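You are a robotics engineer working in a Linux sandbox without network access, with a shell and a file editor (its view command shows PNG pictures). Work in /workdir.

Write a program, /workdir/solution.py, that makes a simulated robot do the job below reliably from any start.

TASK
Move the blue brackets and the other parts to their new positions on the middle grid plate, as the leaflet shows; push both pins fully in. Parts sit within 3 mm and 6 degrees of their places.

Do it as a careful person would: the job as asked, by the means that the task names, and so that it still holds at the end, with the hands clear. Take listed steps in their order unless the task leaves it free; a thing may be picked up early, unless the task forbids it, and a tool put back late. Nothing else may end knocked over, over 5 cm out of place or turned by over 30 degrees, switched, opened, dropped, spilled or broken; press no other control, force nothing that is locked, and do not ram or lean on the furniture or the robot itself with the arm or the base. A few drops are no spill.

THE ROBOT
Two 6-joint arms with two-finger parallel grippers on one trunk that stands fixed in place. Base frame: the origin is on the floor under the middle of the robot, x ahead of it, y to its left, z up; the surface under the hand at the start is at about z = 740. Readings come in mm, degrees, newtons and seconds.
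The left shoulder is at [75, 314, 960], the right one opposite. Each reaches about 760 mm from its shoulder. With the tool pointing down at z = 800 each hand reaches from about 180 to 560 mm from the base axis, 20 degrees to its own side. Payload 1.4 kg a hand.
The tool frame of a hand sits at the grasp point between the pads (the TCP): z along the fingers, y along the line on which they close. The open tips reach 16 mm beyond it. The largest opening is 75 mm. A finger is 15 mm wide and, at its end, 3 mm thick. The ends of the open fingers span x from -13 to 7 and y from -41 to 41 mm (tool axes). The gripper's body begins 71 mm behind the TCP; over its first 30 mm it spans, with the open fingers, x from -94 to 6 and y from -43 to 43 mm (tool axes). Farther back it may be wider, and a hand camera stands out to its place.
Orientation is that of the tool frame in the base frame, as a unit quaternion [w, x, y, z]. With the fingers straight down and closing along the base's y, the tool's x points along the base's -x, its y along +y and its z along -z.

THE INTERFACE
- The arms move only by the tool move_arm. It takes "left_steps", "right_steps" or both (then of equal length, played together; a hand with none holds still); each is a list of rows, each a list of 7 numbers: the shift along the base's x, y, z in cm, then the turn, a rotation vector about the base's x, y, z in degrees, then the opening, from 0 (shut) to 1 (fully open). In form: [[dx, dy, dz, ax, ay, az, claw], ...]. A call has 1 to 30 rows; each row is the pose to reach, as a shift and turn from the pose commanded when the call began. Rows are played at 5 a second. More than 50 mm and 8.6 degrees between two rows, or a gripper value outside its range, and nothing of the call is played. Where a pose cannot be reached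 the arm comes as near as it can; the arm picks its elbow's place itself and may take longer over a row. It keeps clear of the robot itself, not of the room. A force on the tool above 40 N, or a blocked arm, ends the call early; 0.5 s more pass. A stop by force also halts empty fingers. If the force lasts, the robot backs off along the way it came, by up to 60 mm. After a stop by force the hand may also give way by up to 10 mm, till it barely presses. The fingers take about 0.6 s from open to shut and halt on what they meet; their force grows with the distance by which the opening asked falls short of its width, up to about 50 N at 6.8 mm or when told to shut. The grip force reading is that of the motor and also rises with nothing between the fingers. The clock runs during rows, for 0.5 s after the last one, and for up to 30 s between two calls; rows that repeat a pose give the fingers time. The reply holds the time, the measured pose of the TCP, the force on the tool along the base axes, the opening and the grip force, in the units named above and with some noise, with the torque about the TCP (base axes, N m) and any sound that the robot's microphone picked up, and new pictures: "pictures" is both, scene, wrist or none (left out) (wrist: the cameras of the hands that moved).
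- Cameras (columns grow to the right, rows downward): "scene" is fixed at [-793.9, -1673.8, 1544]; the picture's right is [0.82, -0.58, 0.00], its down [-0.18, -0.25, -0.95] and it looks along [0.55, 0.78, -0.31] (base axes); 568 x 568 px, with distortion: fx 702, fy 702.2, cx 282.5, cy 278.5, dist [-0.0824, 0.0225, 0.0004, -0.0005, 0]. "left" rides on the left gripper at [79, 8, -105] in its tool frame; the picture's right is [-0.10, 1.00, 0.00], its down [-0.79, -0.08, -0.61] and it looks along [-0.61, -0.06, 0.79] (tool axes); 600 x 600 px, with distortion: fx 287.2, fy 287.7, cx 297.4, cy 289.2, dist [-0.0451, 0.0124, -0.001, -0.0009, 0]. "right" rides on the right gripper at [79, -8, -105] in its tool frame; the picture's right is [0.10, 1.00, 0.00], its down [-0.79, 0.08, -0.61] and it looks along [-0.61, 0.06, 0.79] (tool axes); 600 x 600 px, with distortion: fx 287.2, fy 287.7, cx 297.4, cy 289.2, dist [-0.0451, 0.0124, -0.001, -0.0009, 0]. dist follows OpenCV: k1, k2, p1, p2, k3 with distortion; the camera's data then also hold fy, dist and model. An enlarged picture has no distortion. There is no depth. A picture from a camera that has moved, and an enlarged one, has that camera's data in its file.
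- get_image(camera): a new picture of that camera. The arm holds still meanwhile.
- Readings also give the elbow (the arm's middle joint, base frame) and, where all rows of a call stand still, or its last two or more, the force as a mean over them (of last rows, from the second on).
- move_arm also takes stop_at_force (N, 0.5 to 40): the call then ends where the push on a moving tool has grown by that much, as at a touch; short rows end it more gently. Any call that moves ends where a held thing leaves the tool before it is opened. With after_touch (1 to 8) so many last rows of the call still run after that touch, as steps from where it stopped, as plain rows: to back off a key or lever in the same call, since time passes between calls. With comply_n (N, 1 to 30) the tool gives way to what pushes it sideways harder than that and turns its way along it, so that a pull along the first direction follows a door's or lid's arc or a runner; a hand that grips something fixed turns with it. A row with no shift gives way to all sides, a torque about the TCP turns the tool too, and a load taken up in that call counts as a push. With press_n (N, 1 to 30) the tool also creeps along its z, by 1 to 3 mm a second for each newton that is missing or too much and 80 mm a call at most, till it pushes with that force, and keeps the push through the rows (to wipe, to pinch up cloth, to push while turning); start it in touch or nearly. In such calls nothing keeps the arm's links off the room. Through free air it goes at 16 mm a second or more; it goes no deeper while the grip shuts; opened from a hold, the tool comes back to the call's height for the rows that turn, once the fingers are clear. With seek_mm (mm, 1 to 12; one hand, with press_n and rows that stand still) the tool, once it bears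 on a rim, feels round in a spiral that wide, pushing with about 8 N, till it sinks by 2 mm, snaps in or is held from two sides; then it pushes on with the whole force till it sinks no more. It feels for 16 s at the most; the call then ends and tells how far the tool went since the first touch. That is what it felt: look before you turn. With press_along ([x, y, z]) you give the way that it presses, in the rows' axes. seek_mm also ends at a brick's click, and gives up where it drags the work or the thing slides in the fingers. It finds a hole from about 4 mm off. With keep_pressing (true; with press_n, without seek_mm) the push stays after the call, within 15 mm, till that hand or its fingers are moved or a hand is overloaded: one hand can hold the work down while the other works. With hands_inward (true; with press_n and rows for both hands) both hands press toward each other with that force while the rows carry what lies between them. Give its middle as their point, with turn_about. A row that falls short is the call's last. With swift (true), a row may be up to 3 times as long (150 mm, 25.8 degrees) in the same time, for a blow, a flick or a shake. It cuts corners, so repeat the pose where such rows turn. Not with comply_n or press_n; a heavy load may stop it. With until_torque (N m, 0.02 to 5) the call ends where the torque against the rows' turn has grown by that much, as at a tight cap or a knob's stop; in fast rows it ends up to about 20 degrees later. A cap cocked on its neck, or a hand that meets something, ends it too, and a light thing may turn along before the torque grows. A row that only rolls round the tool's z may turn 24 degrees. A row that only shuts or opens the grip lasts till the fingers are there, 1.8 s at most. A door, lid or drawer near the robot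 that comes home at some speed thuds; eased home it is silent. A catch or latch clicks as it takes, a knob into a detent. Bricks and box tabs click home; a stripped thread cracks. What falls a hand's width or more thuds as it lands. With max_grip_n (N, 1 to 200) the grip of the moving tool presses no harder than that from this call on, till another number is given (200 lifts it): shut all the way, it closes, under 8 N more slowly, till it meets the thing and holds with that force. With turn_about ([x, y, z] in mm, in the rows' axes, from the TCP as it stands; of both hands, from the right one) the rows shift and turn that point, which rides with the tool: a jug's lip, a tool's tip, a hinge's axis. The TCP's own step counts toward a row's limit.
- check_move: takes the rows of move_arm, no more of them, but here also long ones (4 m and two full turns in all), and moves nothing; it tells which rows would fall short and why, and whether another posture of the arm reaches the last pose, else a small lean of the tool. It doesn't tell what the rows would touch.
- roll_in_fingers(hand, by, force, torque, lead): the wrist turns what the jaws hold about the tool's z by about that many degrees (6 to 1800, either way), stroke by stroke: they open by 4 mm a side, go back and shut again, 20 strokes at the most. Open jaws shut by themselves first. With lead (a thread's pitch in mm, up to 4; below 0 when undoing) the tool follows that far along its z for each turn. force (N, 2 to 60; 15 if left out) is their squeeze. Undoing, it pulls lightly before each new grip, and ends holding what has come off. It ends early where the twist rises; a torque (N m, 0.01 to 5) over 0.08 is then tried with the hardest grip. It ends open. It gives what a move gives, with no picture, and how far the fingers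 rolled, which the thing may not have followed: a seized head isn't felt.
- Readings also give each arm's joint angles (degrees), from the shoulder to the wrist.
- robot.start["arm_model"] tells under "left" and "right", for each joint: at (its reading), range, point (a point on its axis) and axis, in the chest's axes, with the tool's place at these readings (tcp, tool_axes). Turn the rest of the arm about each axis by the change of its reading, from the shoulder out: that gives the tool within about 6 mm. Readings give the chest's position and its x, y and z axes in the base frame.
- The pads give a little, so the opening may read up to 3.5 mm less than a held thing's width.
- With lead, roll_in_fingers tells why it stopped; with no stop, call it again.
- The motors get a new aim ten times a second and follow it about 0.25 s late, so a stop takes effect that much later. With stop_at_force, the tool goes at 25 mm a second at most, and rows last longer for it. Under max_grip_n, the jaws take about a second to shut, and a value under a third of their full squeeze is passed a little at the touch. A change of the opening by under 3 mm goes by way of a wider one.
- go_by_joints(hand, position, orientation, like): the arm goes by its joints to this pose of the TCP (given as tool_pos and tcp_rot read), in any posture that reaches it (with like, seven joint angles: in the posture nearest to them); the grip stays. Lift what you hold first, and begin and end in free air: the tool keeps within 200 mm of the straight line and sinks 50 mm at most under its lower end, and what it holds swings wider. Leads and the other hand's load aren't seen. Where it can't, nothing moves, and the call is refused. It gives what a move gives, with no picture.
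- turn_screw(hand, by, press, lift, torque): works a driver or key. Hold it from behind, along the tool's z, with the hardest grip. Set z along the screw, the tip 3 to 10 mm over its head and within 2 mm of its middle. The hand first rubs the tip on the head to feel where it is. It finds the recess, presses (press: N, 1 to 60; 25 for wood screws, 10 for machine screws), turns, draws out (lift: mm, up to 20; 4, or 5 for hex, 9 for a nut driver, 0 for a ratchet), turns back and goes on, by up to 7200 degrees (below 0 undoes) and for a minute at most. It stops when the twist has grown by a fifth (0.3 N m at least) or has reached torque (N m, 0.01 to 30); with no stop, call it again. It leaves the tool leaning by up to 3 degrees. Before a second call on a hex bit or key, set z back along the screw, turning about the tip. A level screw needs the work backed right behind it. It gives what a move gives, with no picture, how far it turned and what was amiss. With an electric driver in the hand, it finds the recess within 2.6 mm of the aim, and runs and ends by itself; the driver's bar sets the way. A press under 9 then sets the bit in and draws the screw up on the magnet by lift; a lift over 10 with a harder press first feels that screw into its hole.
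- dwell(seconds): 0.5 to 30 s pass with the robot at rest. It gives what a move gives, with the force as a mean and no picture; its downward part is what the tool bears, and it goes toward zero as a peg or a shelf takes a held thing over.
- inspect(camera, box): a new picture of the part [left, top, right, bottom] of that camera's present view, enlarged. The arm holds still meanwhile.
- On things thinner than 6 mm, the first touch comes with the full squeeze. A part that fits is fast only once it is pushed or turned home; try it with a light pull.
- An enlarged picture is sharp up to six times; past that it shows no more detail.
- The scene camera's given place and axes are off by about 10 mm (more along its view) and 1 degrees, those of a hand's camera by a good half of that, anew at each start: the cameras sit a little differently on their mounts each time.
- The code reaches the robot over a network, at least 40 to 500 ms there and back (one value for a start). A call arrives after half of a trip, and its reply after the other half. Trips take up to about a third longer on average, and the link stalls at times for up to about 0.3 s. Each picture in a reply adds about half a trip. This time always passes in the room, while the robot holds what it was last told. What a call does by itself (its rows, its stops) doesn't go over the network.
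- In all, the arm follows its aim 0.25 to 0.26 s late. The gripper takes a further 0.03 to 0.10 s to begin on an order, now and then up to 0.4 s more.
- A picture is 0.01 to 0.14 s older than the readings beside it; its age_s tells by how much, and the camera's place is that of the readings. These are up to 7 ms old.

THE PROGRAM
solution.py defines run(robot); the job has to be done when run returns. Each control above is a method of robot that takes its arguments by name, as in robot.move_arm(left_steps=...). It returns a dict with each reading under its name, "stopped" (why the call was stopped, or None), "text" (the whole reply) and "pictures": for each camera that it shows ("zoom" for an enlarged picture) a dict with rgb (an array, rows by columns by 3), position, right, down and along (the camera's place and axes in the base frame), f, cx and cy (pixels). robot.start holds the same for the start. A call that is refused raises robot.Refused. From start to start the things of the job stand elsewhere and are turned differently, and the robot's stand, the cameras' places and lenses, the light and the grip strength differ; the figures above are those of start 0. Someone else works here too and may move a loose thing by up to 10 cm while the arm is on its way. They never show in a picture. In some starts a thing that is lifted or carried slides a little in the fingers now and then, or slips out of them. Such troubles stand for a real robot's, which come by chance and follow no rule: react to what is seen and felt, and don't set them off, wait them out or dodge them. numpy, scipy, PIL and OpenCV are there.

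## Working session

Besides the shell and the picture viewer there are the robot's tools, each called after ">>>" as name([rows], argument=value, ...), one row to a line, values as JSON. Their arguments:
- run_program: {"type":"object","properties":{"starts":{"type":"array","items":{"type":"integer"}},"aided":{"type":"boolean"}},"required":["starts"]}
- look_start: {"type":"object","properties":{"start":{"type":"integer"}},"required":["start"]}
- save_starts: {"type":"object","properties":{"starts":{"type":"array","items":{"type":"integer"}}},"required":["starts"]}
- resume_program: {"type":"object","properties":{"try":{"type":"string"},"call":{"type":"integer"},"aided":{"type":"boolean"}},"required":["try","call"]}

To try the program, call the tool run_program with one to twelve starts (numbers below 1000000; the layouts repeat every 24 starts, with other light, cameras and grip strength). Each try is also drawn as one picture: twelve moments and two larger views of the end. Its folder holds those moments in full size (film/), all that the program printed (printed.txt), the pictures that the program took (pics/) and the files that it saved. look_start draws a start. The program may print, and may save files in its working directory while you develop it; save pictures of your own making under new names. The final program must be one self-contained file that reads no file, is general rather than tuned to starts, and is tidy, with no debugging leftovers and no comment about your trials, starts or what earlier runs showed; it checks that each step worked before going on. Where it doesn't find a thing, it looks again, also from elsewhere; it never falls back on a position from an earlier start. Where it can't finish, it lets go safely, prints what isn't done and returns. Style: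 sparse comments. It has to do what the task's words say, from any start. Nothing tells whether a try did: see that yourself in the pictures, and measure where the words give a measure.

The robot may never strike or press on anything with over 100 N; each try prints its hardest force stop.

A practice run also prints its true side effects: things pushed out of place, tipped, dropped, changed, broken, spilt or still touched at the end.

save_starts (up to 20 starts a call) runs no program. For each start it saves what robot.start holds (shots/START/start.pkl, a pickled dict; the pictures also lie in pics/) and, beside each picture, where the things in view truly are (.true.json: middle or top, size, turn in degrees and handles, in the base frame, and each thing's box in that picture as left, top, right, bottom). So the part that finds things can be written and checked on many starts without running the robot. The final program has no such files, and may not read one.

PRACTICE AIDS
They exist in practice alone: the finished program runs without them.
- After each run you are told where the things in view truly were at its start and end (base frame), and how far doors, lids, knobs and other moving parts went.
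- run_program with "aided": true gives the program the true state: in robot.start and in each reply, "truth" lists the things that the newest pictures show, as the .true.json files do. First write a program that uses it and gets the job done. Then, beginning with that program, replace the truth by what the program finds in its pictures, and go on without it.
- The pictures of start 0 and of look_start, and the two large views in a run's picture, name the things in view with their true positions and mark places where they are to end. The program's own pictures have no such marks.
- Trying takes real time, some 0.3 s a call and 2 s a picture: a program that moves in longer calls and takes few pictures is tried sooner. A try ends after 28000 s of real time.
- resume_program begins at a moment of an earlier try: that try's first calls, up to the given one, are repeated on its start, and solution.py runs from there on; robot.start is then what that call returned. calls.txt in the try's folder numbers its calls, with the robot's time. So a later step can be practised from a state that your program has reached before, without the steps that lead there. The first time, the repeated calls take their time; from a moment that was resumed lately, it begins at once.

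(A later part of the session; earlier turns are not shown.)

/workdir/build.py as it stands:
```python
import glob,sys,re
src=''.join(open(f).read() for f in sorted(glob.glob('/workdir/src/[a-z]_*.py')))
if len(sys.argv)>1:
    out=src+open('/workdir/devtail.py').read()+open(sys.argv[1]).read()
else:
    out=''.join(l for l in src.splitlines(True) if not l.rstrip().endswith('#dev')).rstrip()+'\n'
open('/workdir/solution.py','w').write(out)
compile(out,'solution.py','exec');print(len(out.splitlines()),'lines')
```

```bash
cd /workdir && python3 build.py && wc solution.py && awk 'length>120' solution.py | wc -l && grep -n "#" solution.py | head -80 && ls src
```

```text
1906 lines
 1906 11866 94302 solution.py
0
32:# ---------------------------------------------------------------- poses
79:# ---------------------------------------------------------------- shapes
196:# ---------------------------------------------------------------- pictures
257:# ---------------------------------------------------------------- fitting outlines to edges
396:# ---------------------------------------------------------------- the kit (origin at the seat, x along the part)
451:# ---------------------------------------------------------------- the arms
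608:                # A stop sets the other arm's commanded pose to its measured one too.
645:# ---------------------------------------------------------------- the gripper (tool axes)
693:# ---------------------------------------------------------------- grasps
808:# ---------------------------------------------------------------- planning
869:        # A camera that is level with the plate can't see its holes.
905:            # A pin may be let go short of home, as it is pushed in afterwards.
1065:# ---------------------------------------------------------------- finding things by colour and silhouette
1226:# ---------------------------------------------------------------- the bench: what is where
1393:        # On a plate a plain part may have the plate's own tone, so there its edges stand for it.
1559:# ---------------------------------------------------------------- handling
1741:# ---------------------------------------------------------------- the job
1744:# The leaflet's steps in order: x, y, height and turn on the middle plate, seen from its front.
a_head.py
b_shapes.py
c_view.py
d_fit.py
e_models.py
f_arm.py
g_hand.py
h_plan.py
i_find.py
j_bench.py
k_hands.py
m_job.py
```

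```bash
cd /workdir && for d in runs/033_*; do echo $d $(tail -1 $d/log.txt); done; grep -n -i "pin" runs/033_start209/log.txt | cut -c1-220 | tail -60
```

```text
runs/033_start195 peak MB 324
runs/033_start197 peak MB 319
runs/033_start200 peak MB 320
runs/033_start203 peak MB 319
runs/033_start204 peak MB 336
runs/033_start205 peak MB 419
runs/033_start206 peak MB 319
runs/033_start207 peak MB 342
runs/033_start208 peak MB 317
runs/033_start209 peak MB 326
runs/033_start220 peak MB 345
74:sightings first pin [(0.5, array([354.5, 401. , 768.9])), (0.54, array([351.5, 351.8, 770.1])), (0.55, array([ 382.8, -567.3,  761.7])), (0.57, array([351.6, 351.4, 770.8]))]
95:sightings second pin [(0.54, array([351.5, 351.8, 770.1])), (0.55, array([ 382.8, -567.3,  761.7])), (0.57, array([351.6, 351.4, 770.8])), (0.7, array([416.5, 170.4, 767.9]))]
286:first pin -> first pin left c0.0 w16 at[-12.5   0.    2. ] from [353.7 402.3 761.4] z[ 0.5 -0.1 -0.9] tilt2 to [515.8  -3.6 802. ] call 142
292:   held first pin 56 0.98 [-2.3  0.1  0.6 -0.2  0.7 -0.8] w 14.7 F [ 0.3  0.4 -1.3] [shot 64]
294:   held first pin 52 1.0 [-0.4 -0.   0.6  0.3 -0.4  0.1] w 14.6 F [-1.9  0.3  0.5] [shot 65]
296:   held first pin 51 0.96 [-0.3  0.   0.4  0.3 -0.3 -0. ] w 14.6 F [-3.7  2.5  0.3] [shot 66]
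299:   held first pin 52 0.98 [-0.2 -0.   0.4  0.3 -0.   0. ] w 14.6 F [-3.5  1.7  0.4] [shot 67]
302:   held first pin 50 1.0 [-0.3 -0.1  0.4  0.2 -0.1 -0.2] w 14.6 F [-4.4  1.9  0.6] [shot 68]
305:   held first pin 39 1.0 [-0.2  0.   0.3  0.2 -0.2 -0. ] w 14.6 F [-5.1  1.6  0.2] [shot 69]
308:   held first pin 29 1.0 [-0.1  0.   0.2  0.1 -0.2 -0.1] w 14.6 F [-3.9  1.8 -0.1] [shot 70]
311:   held first pin 21 1.0 [-0.1  0.1  0.1  0.1 -0.1 -0. ] w 14.6 F [-5.   2.2 -0.3] [shot 71]
321:   confirm first pin 106 0.66 [-4.   0.2 -0.4  0.  -0.1 -0.2]
324:   confirm first pin 97 1.0 [-8.5 -0.1 -0.5  0.  -1.2 -0.6]
326:TROUBLE the first pin doesn't seem to sit in its place 167
359:   confirm first pin 92 1.0 [ 0.6  0.4 -0.2  0.  -0.1 -0.2]
361:second pin -> second pin left c0.1 w16 at[-12.5   0.    1. ] from [342.4 355.6 761. ] z[ 0.3 -0.1 -1. ] tilt-3 to [511.1 146.3 802. ] call 181
367:   held second pin 55 0.96 [-3.5  0.1  0.5 -0.   1.  -0.7] w 14.7 F [-0.7 -0.3 -2.6] [shot 77]
369:   held second pin 56 0.98 [-0.3  0.   0.4  0.3 -0.5 -0.1] w 14.7 F [-3.4  0.   0.3] [shot 78]
371:   held second pin 56 1.0 [-0.2 -0.   0.3  0.2 -0.   0. ] w 14.7 F [-3.5  1.7  0.2] [shot 79]
374:   held second pin 55 1.0 [-0.1 -0.   0.2  0.2 -0.2 -0. ] w 14.7 F [1.  0.8 0.7] [shot 80]
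377:   held second pin 41 1.0 [-0.2 -0.   0.3  0.2 -0.3 -0. ] w 14.7 F [-4.9  0.7  0.7] [shot 81]
380:   held second pin 30 1.0 [-0.2 -0.1  0.4  0.1 -0.3 -0.1] w 14.7 F [-3.7  1.  -0.8] [shot 82]
383:   held second pin 22 0.95 [-0.1 -0.1  0.1  0.   0.1 -0. ] w 14.7 F [-5.2  0.7  0.7] [shot 83]
386:   held second pin 16 1.0 [-0.3 -0.1  0.2 -0.1 -0.  -0. ] w 14.7 F [ 1.4 -0.6  1.2] [shot 84]
398:   confirm second pin 105 1.0 [ 0.4  0.2 -0.1 -0.   0.1 -0.1]
494:review second pin [(42, 0.93), (56, 0.96)]
495:review first pin [(42, 0.95), (36, 0.89)]
```

```bash
cd /workdir && sed -n 280,400p runs/033_start209/log.txt | cut -c1-200
```

```text
   look left 340 0.97 1 [ 0.3  0.6 -0.2  0.1 -0.   0.1]
   held link 161 0.98 [ 0.1 -0.  -0.2 -0.1  0.1  0.2] w 11.9 F [-0.4  0.7 -0.9] [shot 61]
   off [ 1.   0.4  3.7 -0.1 -0.4  0.1] None lag [ 0.7 -0.5 -0. ]
   look left 497 0.97 1 [-0.   0.5 -0.7  0.5 -0.1 -0.2]
   confirm link 300 0.99 [ 0.6  0.1  0.3 -0.  -0.6 -0.1]
   [kept 20 confirm] [shot 62]
first pin -> first pin left c0.0 w16 at[-12.5   0.    2. ] from [353.7 402.3 761.4] z[ 0.5 -0.1 -0.9] tilt2 to [515.8  -3.6 802. ] call 142
   look left 154 0.88 1 [ 0.6 -2.1  0.2 -0.7 -0.1  0. ]
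   there 88 0.97 [-0.6  0.3 -0.5 -0.3 -1.3 -0.3] [shot 63]
   at grasp [ 0.8  1.1  0.3  0.2 -0.1 -0.2] [-3.9  0.2  8.9]
   shut [ 2.  -0.1  0.5 -0.  -0.4 -0.2] [-1.1 -0.1  4.5] 14.7 for 16
   look left 136 0.85 1 [ 0.2 -1.4  0.2 -0.5 -0.   0. ]
   held first pin 56 0.98 [-2.3  0.1  0.6 -0.2  0.7 -0.8] w 14.7 F [ 0.3  0.4 -1.3] [shot 64]
   look left 395 0.95 1 [ 0.8  2.1 -2.2  0.7 -0.3 -0.1]
   held first pin 52 1.0 [-0.4 -0.   0.6  0.3 -0.4  0.1] w 14.6 F [-1.9  0.3  0.5] [shot 65]
   look left 397 0.98 1 [ 0.1  0.5 -0.3  0.2 -0.1 -0. ]
   held first pin 51 0.96 [-0.3  0.   0.4  0.3 -0.3 -0. ] w 14.6 F [-3.7  2.5  0.3] [shot 66]
   off [-40.3  -3.2  -0.6  -0.2  -0.8  -0.1] None lag [-0.4 -0.  -0.9]
   look left 411 0.98 1 [ 0.3  0.3 -0.5  0.1 -0.   0.1]
   held first pin 52 0.98 [-0.2 -0.   0.4  0.3 -0.   0. ] w 14.6 F [-3.5  1.7  0.4] [shot 67]
   off [-32.4  -1.3   0.1  -0.3  -0.5   0.4] None lag [-0.9 -0.2 -1.5]
   look left 431 0.97 1 [ 0.   0.4 -0.3  0.2 -0.1 -0. ]
   held first pin 50 1.0 [-0.3 -0.1  0.4  0.2 -0.1 -0.2] w 14.6 F [-4.4  1.9  0.6] [shot 68]
   off [-24.8  -0.8  -1.1  -0.1   0.1   0.4] None lag [-0.8 -0.2 -0.4]
   look left 450 0.95 1 [ 0.3  0.3 -0.2  0.1 -0.1 -0. ]
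   held first pin 39 1.0 [-0.2  0.   0.3  0.2 -0.2 -0. ] w 14.6 F [-5.1  1.6  0.2] [shot 69]
   off [-16.5  -0.7  -0.3  -0.3  -0.1   0.3] None lag [ 0.2  0.1 -0.7]
   look left 479 0.94 1 [-0.   0.3 -0.2  0.1 -0.  -0. ]
   held first pin 29 1.0 [-0.1  0.   0.2  0.1 -0.2 -0.1] w 14.6 F [-3.9  1.8 -0.1] [shot 70]
   off [-7.1 -0.2  0.2 -0.3 -0.1  0.2] None lag [-0.7 -0.1 -1.1]
   look left 512 0.95 1 [ 0.3  0.3 -0.5  0.1 -0.1  0. ]
   held first pin 21 1.0 [-0.1  0.1  0.1  0.1 -0.1 -0. ] w 14.6 F [-5.   2.2 -0.3] [shot 71]
   off [ 0.4 -0.2 -0.2 -0.   0.3 -0. ] None lag [ 0.1  0.2 -1.1]
   look left 540 0.96 1 [ 0.8  1.9 -1.1  0.7 -0.3 -0.1]
   look left 487 0.95 1 [-0.   0.8 -1.1  0.1  0.1 -0. ]
   pushed [-29.9  -1.2  -0.4   0.3   0.1  -0. ] lag [ 1.4 -0.8 -0.9] [-2.7  1.9  0.6]
   look left 497 0.94 1 [ 0.  -0.4 -0.2  0.  -0.1 -0.1]
   pushed [-15.5  -1.6   0.9  -0.3  -0.5   0.2] lag [-0.6 -0.  -2. ] [-1.7  0.2  0.1]
   look left 527 0.94 1 [-1.5 -1.3  0.8  0.1  0.1 -0.4]
   pushed [-11.1  -1.    1.1   0.7   3.4  -1.5] lag [17.  -0.8 -1.2] [-12.4   3.   10.9]
   look left 544 0.93 1 [-0.2  0.4 -1.   0.4 -0.1 -0. ]
   confirm first pin 106 0.66 [-4.   0.2 -0.4  0.  -0.1 -0.2]
   [kept 21 confirm] [shot 72]
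   look left 414 0.81 1 [-0.  -0.1  0.5  0.2 -0.1  0. ]
   confirm first pin 97 1.0 [-8.5 -0.1 -0.5  0.  -1.2 -0.6]
   [kept 22 confirm] [shot 73]
TROUBLE the first pin doesn't seem to sit in its place 167
   look left 559 0.92 1 [-0.1  0.8 -1.1  0.4 -0.1  0. ]
   look left 436 0.82 1 [-0.1 -0.   0.   0.2 -0.   0.1]
   look left 592 0.88 1 [ 0.3  0.8 -2.1  0.5 -0.1 -0.1]
   [kept 23 study]
   guess [510.8  22.9 816.8] [-0.7 -0.5  0.5] 1 0.45 421
   guess [506.2  37.2 830.5] [ 0.6 -0.1  0.8] -34 0.37 405
   guess [509.8   1.2 803.7] [-0.6  0.5 -0.6] -28 0.37 364
   guess [513.9 -28.4 785.1] [-1.   0.1  0.1] 13 0.48 406
   guess [511.4  -6.8 793.6] [ 0.6 -0.7  0.4] -25 0.38 380
   guess [524.  -33.7 783.1] [-0.2 -0.1  1. ] -55 0.27 304
   guess [508.8 -42.4 767.6] [-0.7  0.5 -0.5] -215 0.0 323
   guess [508.8 -57.  771.6] [ 1.   0.1 -0.2] -59 0.25 297
   guess [519.3  -3.1 801.1] [-0.  0.  1.] 134 1.0 243
   flat 0.12 [592.8 -94.5 766.5] [ 0.2  1.  -0.1] [0.  0.1 1. ]
   flat 0.11 [ 590.8 -102.5  766.5] [ 1.   0.  -0.1] [0.1 0.  1. ]
   guess [ 596.2 -105.6  773.6] [-0.   0.1  1. ] -41 0.22 178
   guess [ 584.6 -103.   770.2] [-0. -0.  1.] -9 0.4 174
   guess [519.3  -3.1 801.1] [-0.   0.2  1. ] 134 1.0 244
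   guess [519.3  -3.1 801.1] [-0.  -0.1  1. ] 131 1.0 239
   guess [519.3  -3.1 801.1] [-0.  -0.2  1. ] 136 1.0 247
   guess [519.3  -3.1 801.1] [-0.  -0.2  1. ] 136 1.0 247
   guess [519.3  -3.1 801.1] [-0.  -0.2  1. ] 136 1.0 247 [shot 74]
   look left 546 0.95 1 [ 1.   2.1 -1.4  0.5 -0.2 -0. ]
   look left 499 0.96 1 [-0.2 -0.1 -0.5  0.1 -0.  -0.1]
   pushed [-25.1  -0.1   2.6   0.   -0.3   0.1] lag [ 0.8 -1.8 -1. ] [-2.1  1.9  1.1]
   look left 504 0.95 1 [ 0.3  0.2 -0.1  0.1 -0.1 -0. ]
   pushed [-12.3  -1.6   2.2  -0.5  -0.8   0.2] lag [-0.4  0.1 -2.2] [-1.9  2.3  0.5]
   look left 503 0.85 1 [-0.5 -0.2  0.3  0.1 -0.  -0.2]
   pushed [ 0.9 -0.8  0.6  0.   1.4 -0.5] lag [ 5.7  0.  -1.1] [-6.3  3.   3.6]
   look left 508 0.82 1 [-0.4 -0.8  0.7  0.  -0.1 -0.1]
   pushed [ 4.1 -0.6  2.   0.4  1.6 -1. ] lag [10.7 -0.1 -2.3] [-10.1   1.5   8.5]
   look left 547 0.95 1 [-0.3  0.2 -0.9  0.4 -0.1 -0.1]
   confirm first pin 92 1.0 [ 0.6  0.4 -0.2  0.  -0.1 -0.2]
   [kept 24 confirm] [shot 75]
second pin -> second pin left c0.1 w16 at[-12.5   0.    1. ] from [342.4 355.6 761. ] z[ 0.3 -0.1 -1. ] tilt-3 to [511.1 146.3 802. ] call 181
   look left 109 0.94 1 [-0.2 -1.5 -0.  -0.5  0.   0.1]
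   there 88 0.98 [-0.7  0.5 -0.8  0.2  0.  -1.7] [shot 76]
   at grasp [-0.1  1.   0.9  0.1 -0.   0.1] [-0.4  0.7  9.9]
   shut [ 1.   1.4 -0.1  0.5 -0.2  0.1] [-1.4  0.8  3.9] 14.7 for 16
   look left 93 0.9 1 [-0.1 -0.8 -0.1 -0.3 -0.   0.1]
   held second pin 55 0.96 [-3.5  0.1  0.5 -0.   1.  -0.7] w 14.7 F [-0.7 -0.3 -2.6] [shot 77]
   look left 446 0.93 1 [-0.1  0.3  0.   0.2  0.   0. ]
   held second pin 56 0.98 [-0.3  0.   0.4  0.3 -0.5 -0.1] w 14.7 F [-3.4  0.   0.3] [shot 78]
   look left 466 0.92 1 [ 0.3  0.1  0.   0.1 -0.1  0. ]
   held second pin 56 1.0 [-0.2 -0.   0.3  0.2 -0.   0. ] w 14.7 F [-3.5  1.7  0.2] [shot 79]
   off [-40.7  -2.4  -0.2  -0.1   0.2  -0.1] None lag [-0.4 -0.4 -0.3]
   look left 478 0.94 1 [ 0.1  0.1 -0.4  0.   0.   0. ]
   held second pin 55 1.0 [-0.1 -0.   0.2  0.2 -0.2 -0. ] w 14.7 F [1.  0.8 0.7] [shot 80]
   off [-36.5  -2.6  -0.1  -0.2   0.4   0.1] None lag [ 1.6 -0.2 -0.8]
   look left 491 0.93 1 [ 0.3  0.6  0.6  0.  -0.   0. ]
   held second pin 41 1.0 [-0.2 -0.   0.3  0.2 -0.3 -0. ] w 14.7 F [-4.9  0.7  0.7] [shot 81]
   off [-27.3  -1.1   0.7  -0.4   0.    0.5] None lag [ 1.2  0.4 -0.9]
   look left 509 0.92 1 [ 0.2  0.3 -0.   0.1 -0.  -0.1]
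   held second pin 30 1.0 [-0.2 -0.1  0.4  0.1 -0.3 -0.1] w 14.7 F [-3.7  1.  -0.8] [shot 82]
   off [-18.3  -0.8   0.2  -0.4  -0.3   0.3] None lag [ 1.1  0.4 -1.3]
   look left 517 0.94 1 [ 0.2 -0.   0.4  0.  -0.   0.1]
   held second pin 22 0.95 [-0.1 -0.1  0.1  0.   0.1 -0. ] w 14.7 F [-5.2  0.7  0.7] [shot 83]
   off [-9.5 -0.5  0.6 -0.  -0.1  0. ] None lag [ 1.1  0.2 -1.4]
   look left 561 0.91 1 [-0.2 -0.1 -0.2  0.1  0.  -0.1]
   held second pin 16 1.0 [-0.3 -0.1  0.2 -0.1 -0.  -0. ] w 14.7 F [ 1.4 -0.6  1.2] [shot 84]
   off [-3.2 -0.2  0.4  0.1  0.4  0.1] None lag [ 2.5  0.2 -2.3]
   look left 578 0.93 1 [ 0.3  0.1  0.8  0.2 -0.2 -0.1]
   look left 516 0.93 1 [-0.3  0.5 -0.7  0.1  0.1 -0. ]
   pushed [-21.7  -0.9  -0.1   0.2   0.1   0.1] lag [ 1.7 -0.6 -0.8] [-3.6  0.8  1. ]
   look left 543 0.91 1 [ 0.4 -0.   0.2  0.  -0.1 -0. ]
   pushed [-7.7 -1.2  0.9 -0.  -0.5  0. ] lag [ 0.2  1.1 -1.7] [-2.3  1.4  0.6]
   look left 535 0.92 1 [-0.3 -0.7  0.3 -0.   0.  -0.2]
   pushed [-0.9  0.2 -1.4  0.3  1.5 -0.4] lag [ 8.3 -0.2  0.3] [-10.    1.2   6.8]
   look left 553 0.89 1 [-0.5 -0.8  0.9 -0.   0.  -0.2]
   pushed [-0.7  0.3 -1.3  0.3  2.9 -0.7] lag [16.  -0.6  1.8] [-14.8   1.7  14.5]
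   look left 596 0.95 1 [-0.2 -0.4  0.2  0.1 -0.1 -0.1]
   confirm second pin 105 1.0 [ 0.4  0.2 -0.1 -0.   0.1 -0.1]
   [kept 25 confirm] [shot 85]
second bracket -> third bracket left c0.9 w28 at[ 0.   0.  15.6] from [595.7 354.2 760. ] z[ 0.6  0.  -0.8] tilt0 to [469.2 -80.2 760. ] call 205
```

```bash
cd /workdir && sed -n 1555,1906p solution.py
```

```text
                return views
        raise Stuck("the three grid plates aren't to be seen")


# ---------------------------------------------------------------- handling

class Hands(Bench):
    """Picking, handing over and placing."""

    def refit(self, view, part, cov, pivot):
        return Fit(view, [part], [view.hand, *self.things(part, self.rests.get(part.name))], pivot, cov, 3)

    def see_held(self, arm, reply):
        """Measures how the part lies in the fingers."""
        self.check_hold(arm)
        view, part, pad = self.look(arm, reply), arm.held, apply(arm.T, PAD)
        axes = np.kron(np.eye(2), arm.T[:3, :3])
        fit = self.refit(view, part, axes @ arm.grip_cov @ axes.T + spread([0.4, 0.3, 0.4, 0.4, 0.6, 0.3], arm.T), pad)
        if fit.support < 0.85:
            wide = self.refit(view, part, spread([6, 1, 6, 5, 10, 2], arm.T), pad)
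            fit = wide if wide.support > fit.support + 0.08 else fit
        if fit.support > 0.4:
            part.put(fit.move @ part.T)
            arm.grip, arm.grip_cov = inv(arm.T) @ part.T, axes.T @ fit.cov @ axes

    def shut_on(self, arm, part, grasp, leeway):
        """Shuts the fingers; the pads centre the part and lay it flat between them."""
        arm.play([arm.aim] * 5, opening=0)
        if not max(grasp.width - 7, 1.5) < arm.width < (grasp.width or WIDEST) + leeway:
            arm.play([arm.aim] * 3, opening=grasp.opening)
            raise Trouble(f"the fingers didn't get hold of the {part.name}")
        off = gap(inv(arm.T) @ part.T @ grasp.taking @ pose(PAD), pose(PAD)) * (1, 0, 1, 0, 1, 0)
        arm.held, arm.held_width = part, min(grasp.width, arm.width + 3)
        arm.grip = nudge(pose(PAD), off) @ pose(-PAD) @ inv(grasp.holding)
        arm.grip_cov = spread([1.3, 0.6, 1.3, 1.2, 2, 0.8])

    def reach(self, arm, tool):
        for k in range(3):
            miss = norm(gap(tool, arm.T)[:3])
            if miss < 1.2:
                return
            if k > 0 and miss > 6:
                raise Trouble("something is in the way of the fingers")
            arm.correct(tool, step=5)

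    def pick(self, arm, part, grasp, out):
        way = approach(part.T @ grasp.taking)
        view = self.look(arm, self.travel(arm, nudge(part.T @ grasp.taking, 26 * way), grasp.opening))
        doubt = spread([0.5] * 6 if part.seated else [2.5, 2.5, 1, 1, 1, 2])
        T, _, fit = refine(view, part, doubt, self.things(part, self.rests.get(part.name)))
        if fit.count > 20 and fit.support < 0.6:
            raise Trouble(f"the {part.name} is no longer where it was")
        if not part.seated:
            part.put(T)
        tool = part.T @ grasp.taking
        arm.correct(nudge(tool, 10 * way))
        self.reach(arm, tool)
        self.shut_on(arm, part, grasp, 9)
        part.put(part.T)
        for lift in (22, 12, 12, 12):
            self.see_held(arm, arm.shift(lift * out, step=4, picture=True))
            if clearance(apply(part.T, part.kind.points), self.things(part)) > 4:
                break

    def hand_over(self, giver, meeting):
        part, taker, grasp = giver.held, meeting.taker, meeting.grasp._replace(taking=meeting.grasp.holding)
        self.see_held(giver, self.travel(giver, meeting.tool))
        hand = self.rests["giver"] = Thing("hand", hand_model(round(giver.width), True), giver.T, 2.0)
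        try:
            reply = self.travel(taker, part.T @ grasp.taking @ pose(-80 * UP), grasp.opening)
            for back, doubt in ((50, 6), (25, 3), (10, 2), (0, 1.5)):
                giver.take(reply)
                self.check_hold(giver)
                view = self.look(taker, reply)
                fit = self.refit(view, part, spread([doubt] * 3 + [doubt / 2] * 3), apply(part.T, part.kind.centre))
                if fit.support > 0.5:
                    part.T, hand.T = fit.move @ part.T, fit.move @ hand.T
                reply = taker.correct(part.T @ grasp.taking @ pose(-back * UP), step=4, picture=back > 0)
            self.reach(taker, part.T @ grasp.taking)
            self.shut_on(taker, part, grasp, 2.5)
            giver.play([giver.aim] * 3, opening=min(giver.width + 14, WIDEST))
            giver.held = None
            giver.shift(-60 * giver.T[:3, 2], step=6)
            giver.shift((0, 70 * giver.side, 0))
        finally:
            del self.rests["giver"]
            if giver.held:
                taker.shift(-80 * taker.T[:3, 2], step=6)
        giver.play(plan_travel(giver, giver.home, [*self.things(), Thing("hand", hand_model(WIDEST, True), taker.T)]))
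        self.see_held(taker, None)

    def let_go(self, arm, opening):
        arm.play([arm.aim] * 3, opening=opening)
        arm.held = None
        arm.shift(30 * approach(arm.T), step=6)

    def place(self, arm, goal, opening):
        """Lines the held part up before its seat and feeds it in, looking after each step."""
        part, kind = arm.held, arm.held.kind
        out, clear = kind.way_out(goal), kind.lead + 3

        def tool_at(distance):
            return nudge(goal, out * distance) @ inv(arm.grip)

        def go(distance, pressing=(0, 0, 0)):
            reply = arm.correct(tool_at(distance), pressing, step=3, picture=True)
            self.see_held(arm, reply)
            miss = apply(part.T, kind.mates) - apply(goal, kind.mates)
            return np.inf if reply["stopped"] else norm(np.cross(miss, out)).max(), (miss @ out).max()

        self.see_held(arm, self.travel(arm, tool_at(clear + 11)))
        for _ in range(4):
            depth = clear
            for _ in range(4):
                aside, height = go(clear)
                if aside < 2 and height < clear + 4 or aside == np.inf:
                    break
            for k, deeper in enumerate(kind.feed):
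                if aside > 6 or height - depth > 11 or height < kind.down and aside < kind.play:
                    break
                depth = deeper
                aside, height = go(depth, out * (k > 0))
            if height < kind.down + 2.5 and aside < kind.play + 0.6:
                break
            arm.shift(out * (clear + 1 - depth + 8 * (aside > 6)), step=4)
        else:
            raise Trouble(f"the {part.name} won't go into its seat")
        if height - depth > 5:
            arm.shift(out * (height - depth - 3))
        self.let_go(arm, opening)
        part.put(nudge(goal, out * max(height, 0)) if kind is PIN else goal)

    def push_home(self, pin, goal):
        """Pushes the pin in, and again while a close picture shows a gap under its head."""
        for _ in range(3):
            self.press(pin, goal)
            if gap(goal, self.confirm(pin, goal))[:3] @ goal[:3, 0] < 0.2:
                return

    def press(self, pin, goal):
        """Presses on the pin's head with the shut fingertips till it stops."""
        axis = goal[:3, 0]
        out = max((goal[:3, 3] - pin.T[:3, 3]) @ axis, 4)
        turn = tool_turn(np.degrees(np.arctan2(axis[1], axis[0])), 38)
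        home = pose(apply(goal, (-16, 0, 0)) - 5 * UP - apply(turn, (-8.2, 0, 16))) @ turn
        arm = max(self.arms, key=lambda arm: min(arm.chain.slack(arm.chain.solve(home)), 12)
                  - norm(gap(arm.aim, home)[:3]) / 100)
        self.look(arm, self.travel(arm, nudge(home, 16 * UP - (out + 22) * axis), 0))
        for beyond in (-out - 16, -out - 5, 7, 15):
            self.look(arm, arm.correct(nudge(home, beyond * axis), axis * (beyond > 7), step=3, picture=True))
            if gap(arm.aim, arm.read)[:3] @ axis > 12:
                break
        arm.shift(-32 * axis, step=5)
        pin.put(goal)

    def lay_down(self, arm):
        """Lays the held part on one of the freest spots of the table before the plates."""
        part, others = arm.held, self.things(arm.held)
        points = np.vstack([hand_points(WIDEST), apply(arm.grip, part.kind.corners)])
        options = []
        for x, y, yaw in itertools.product((290, 340), range(-200, 201, 50), (-40, 0, 40)):
            tool = pose((x, y, 0)) @ tool_turn(yaw, 10)
            tool[2, 3] = TABLE + 1.5 - apply(tool, points)[:, 2].min()
            room = min(thing.depth(apply(tool, points), 40).min() for thing in others)
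            options.append((min(room, 2 * arm.chain.slack(arm.chain.solve(tool))) + 5 * self.rng.random(), tool))
        tool = max(options, key=lambda option: option[0])[1]
        self.look(arm, self.travel(arm, nudge(tool, 25 * UP)))
        arm.correct(tool, step=3)
        part.put(arm.T @ arm.grip)
        self.let_go(arm, min(arm.width + 18, WIDEST))
        self.lose(part)

    def confirm(self, part, seat):
        """Checks in a close picture that the part sits in that seat; returns the pose that is seen."""
        centre = apply(seat, part.kind.centre)
        sliding = {LINK: [2, 0.7, 0.5, 0.5, 0.3, 0.5], PIN: [2, 0.4, 0.4, 0, 0.5, 0.5]}
        doubt = spread(sliding.get(part.kind, [0.7] * 6), seat)
        for arm, view in self.tour(self.viewpoints(part, centre, 2)):
            view = self.close_up(arm, view, part, centre)
            T, _, fit = refine(view, part.at(seat), doubt, self.things(part, self.rests.get(part.name)), 4)
            if fit.support > SURE and part.kind.apart(T, seat) < part.kind.snug:
                self.settle_in(part, seat)
                return T
        raise Trouble(f"the {part.name} doesn't seem to sit in its place")


# ---------------------------------------------------------------- the job

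Goal = namedtuple("Goal", "name kind colour T")
# The leaflet's steps in order: x, y, height and turn on the middle plate, seen from its front.
LEAFLET = [
    ("yellow riser", RISER, "yellow", (25, -50, 0), 90),
    ("red riser", RISER, "red", (25, 100, 0), 90),
    ("first bracket", BRACKET, "blue", (25, -50, 20), 90),
    ("second bracket", BRACKET, "blue", (25, 100, 20), 90),
    ("link", LINK, "grey", (25, 25, 29), 90),
    ("first pin", PIN, "plain", (11, -50, 42), 0),
    ("second pin", PIN, "plain", (11, 100, 42), 0),
    ("third bracket", BRACKET, "blue", (-50, -125, 0), 0),
    ("first pillar", PILLAR, "yellow", (-75, 75, 0), 0),
    ("second pillar", PILLAR, "yellow", (-75, -25, 0), 0),
    ("strip", STRIP, "black", (-75, 25, 18.2), 90),
]


class Job(Hands):
    def __init__(self, robot):
        super().__init__(robot)
        self.kit = [Part(name, kind, colour) for name, kind, colour, _, _ in LEAFLET]
        self.failed = []

    def fills(self, part, goal):
        return (part in self.parts and part.seated and (part.kind, part.colour) == (goal.kind, goal.colour)
                and part.kind.apart(part.T, goal.T) < 1)

    def filled(self, goal):
        return any(self.fills(part, goal) for part in self.kit)

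    def placed(self, part):
        return any(self.fills(part, goal) for goal in self.goals)

    def planner(self, part, goal):
        middle, others = self.plates[0], self.things(part, self.rests.get("giver"))
        stations = seats_on(middle, part.kind)
        if part.kind is LINK:
            stations = [middle.T @ pose((-50, y, 0), (0, 0, 90)) for y in (-40, 0)]
        stations = [T for T in stations if part.kind.apart(T, part.T) > 5 and all(
            other.depth(apply(T, part.kind.points)).min() > 5 for other in self.parts if other is not part)]
        stations.sort(key=lambda T: norm(T[:3, 3] - MEETING))
        return Planner(self.arms, part.kind, goal.T, stations[:10], others, self.failed)

    def choose(self, goal):
        """Of the parts that suit a goal and aren't in place yet, the one that is easiest to bring."""
        spare = [part for part in self.kit
                 if (part.kind, part.colour) == (goal.kind, goal.colour) and not self.placed(part)]
        if len(spare) == 1:
            return spare[0]
        return min(spare, key=lambda part: self.planner(part, goal).take(part.T, part.kind.grasps, 6, 0)[0]
                   + norm(part.T[:3, 3] - goal.T[:3, 3]) / 500)

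    def carry(self, part, goal, out):
        """Draws the part out that way and takes it to its goal, or to a place from which it can be taken there."""
        planner = self.planner(part, goal)
        step = planner.first_step(part.T) or planner.any_grasp(part.T) or planner.rough_pinch(part.T)
        if step is None:
            raise Stuck(f"the {part.name} lies where the fingers can't take it")
        arm, grasp, part.T = step
        self.failed, leeway = [*self.failed, (arm, grasp)], 9 if part.seated else 4

        def next_stop(detours):
            if arm.width < grasp.width + leeway:
                return planner.onward(arm, grasp._replace(holding=inv(arm.grip)), 28, detours, EASE)[1]

        self.pick(arm, part, grasp, out)
        target = next_stop(2)
        if isinstance(target, Meeting):
            self.hand_over(arm, target)
            arm, grasp = target.taker, target.grasp
            target = next_stop(1)
        if target is None:
            return self.lay_down(arm)
        self.place(arm, target, grasp.opening)
        self.failed = []
        if part.kind is PIN:
            self.push_home(part, goal.T)
        elif part.kind is not LINK or LINK.apart(target, goal.T) < 1:
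            self.confirm(part, target)

    def fill(self, goal, part):
        head, tip = apply(inv(goal.T) @ part.T, [(0, 0, 0), (35, 0, 0)])
        entered = part.kind is PIN and norm(tip[1:]) < 4 and tip[0] > 0
        if entered and -19 < head[0] < 3:
            self.push_home(part, goal.T)
        else:
            self.carry(part, goal, -part.T[:3, 0] if entered else UP)

    def free_hands(self):
        for arm in self.arms:
            if arm.held:
                try:
                    self.lay_down(arm)
                except Trouble as trouble:
                    print(f"{trouble}.")
                    if arm.held:
                        self.let_go(arm, WIDEST)
            if arm.T[2, 3] < MEETING[2] - 10:
                arm.shift(min(MEETING[2] - arm.T[2, 3], 60) * approach(arm.T), step=6)

    def complete(self, goal):
        """Works at one step of the leaflet; says whether it is done."""
        part = None
        for _ in range(ATTEMPTS):
            try:
                for lost in [other for other in self.kit if other not in self.parts]:
                    self.find(lost)
                if not self.filled(goal):
                    part = part or self.choose(goal)
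                    self.fill(goal, part)
                if self.filled(goal):
                    return True
            except (Trouble, self.robot.Refused) as trouble:
                print(f"Looking again, since {trouble}.")
                self.free_hands()
                self.lose(part)
        return False

    def review(self, closely):
        """Looks over what has been placed, where the strip vouches for the pillars that it hides."""
        stops = [] if closely else self.viewpoints(None, apply(self.plates[0].T, (-25, 15, 30)), 2)
        views = [view for _, view in self.tour(stops)]
        for part in filter(self.placed, reversed(self.kit)):
            if part.kind is PILLAR and self.filled(self.goals[-1]):
                continue
            fits = [refine(view, part, spread([0.7] * 6), self.things(part), 2)[2] for view in views]
            if not any(fit.support > SURE for fit in fits):
                try:
                    self.confirm(part, part.T)
                except Trouble as trouble:
                    print(f"Looking again, since {trouble}.")
                    self.lose(part)

    def work(self):
        views = self.survey()
        self.goals = [Goal(name, kind, colour, self.plates[0].T @ pose(place, (0, 0, turn)))
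                      for name, kind, colour, place, turn in LEAFLET]
        for part in sorted(self.kit, key=lambda part: (part.colour in PLAIN, -part.kind.radius)):
            self.find(part, views)
        for _ in range(ROUNDS):
            try:
                finished = all(self.complete(goal) for goal in self.goals)
            except Stuck:
                self.review(closely=True)
                raise
            self.review(closely=not finished)
            if all(map(self.filled, self.goals)):
                return

    def withdraw(self):
        self.free_hands()
        for arm in self.arms:
            arm.play(plan_travel(arm, arm.home, self.things()), opening=WIDEST)


def run(robot):
    job = Job(robot)
    for stage in (job.work, job.withdraw):
        try:
            stage()
        except Exception as reason:
            print(f"Stopped: {reason}.")
    undone = [goal.name for goal in job.goals if not job.filled(goal)] if job.goals else ["the whole job"]
    print(f"Not done: {', '.join(undone)}." if undone else "All parts are in place and both pins are home.")
```

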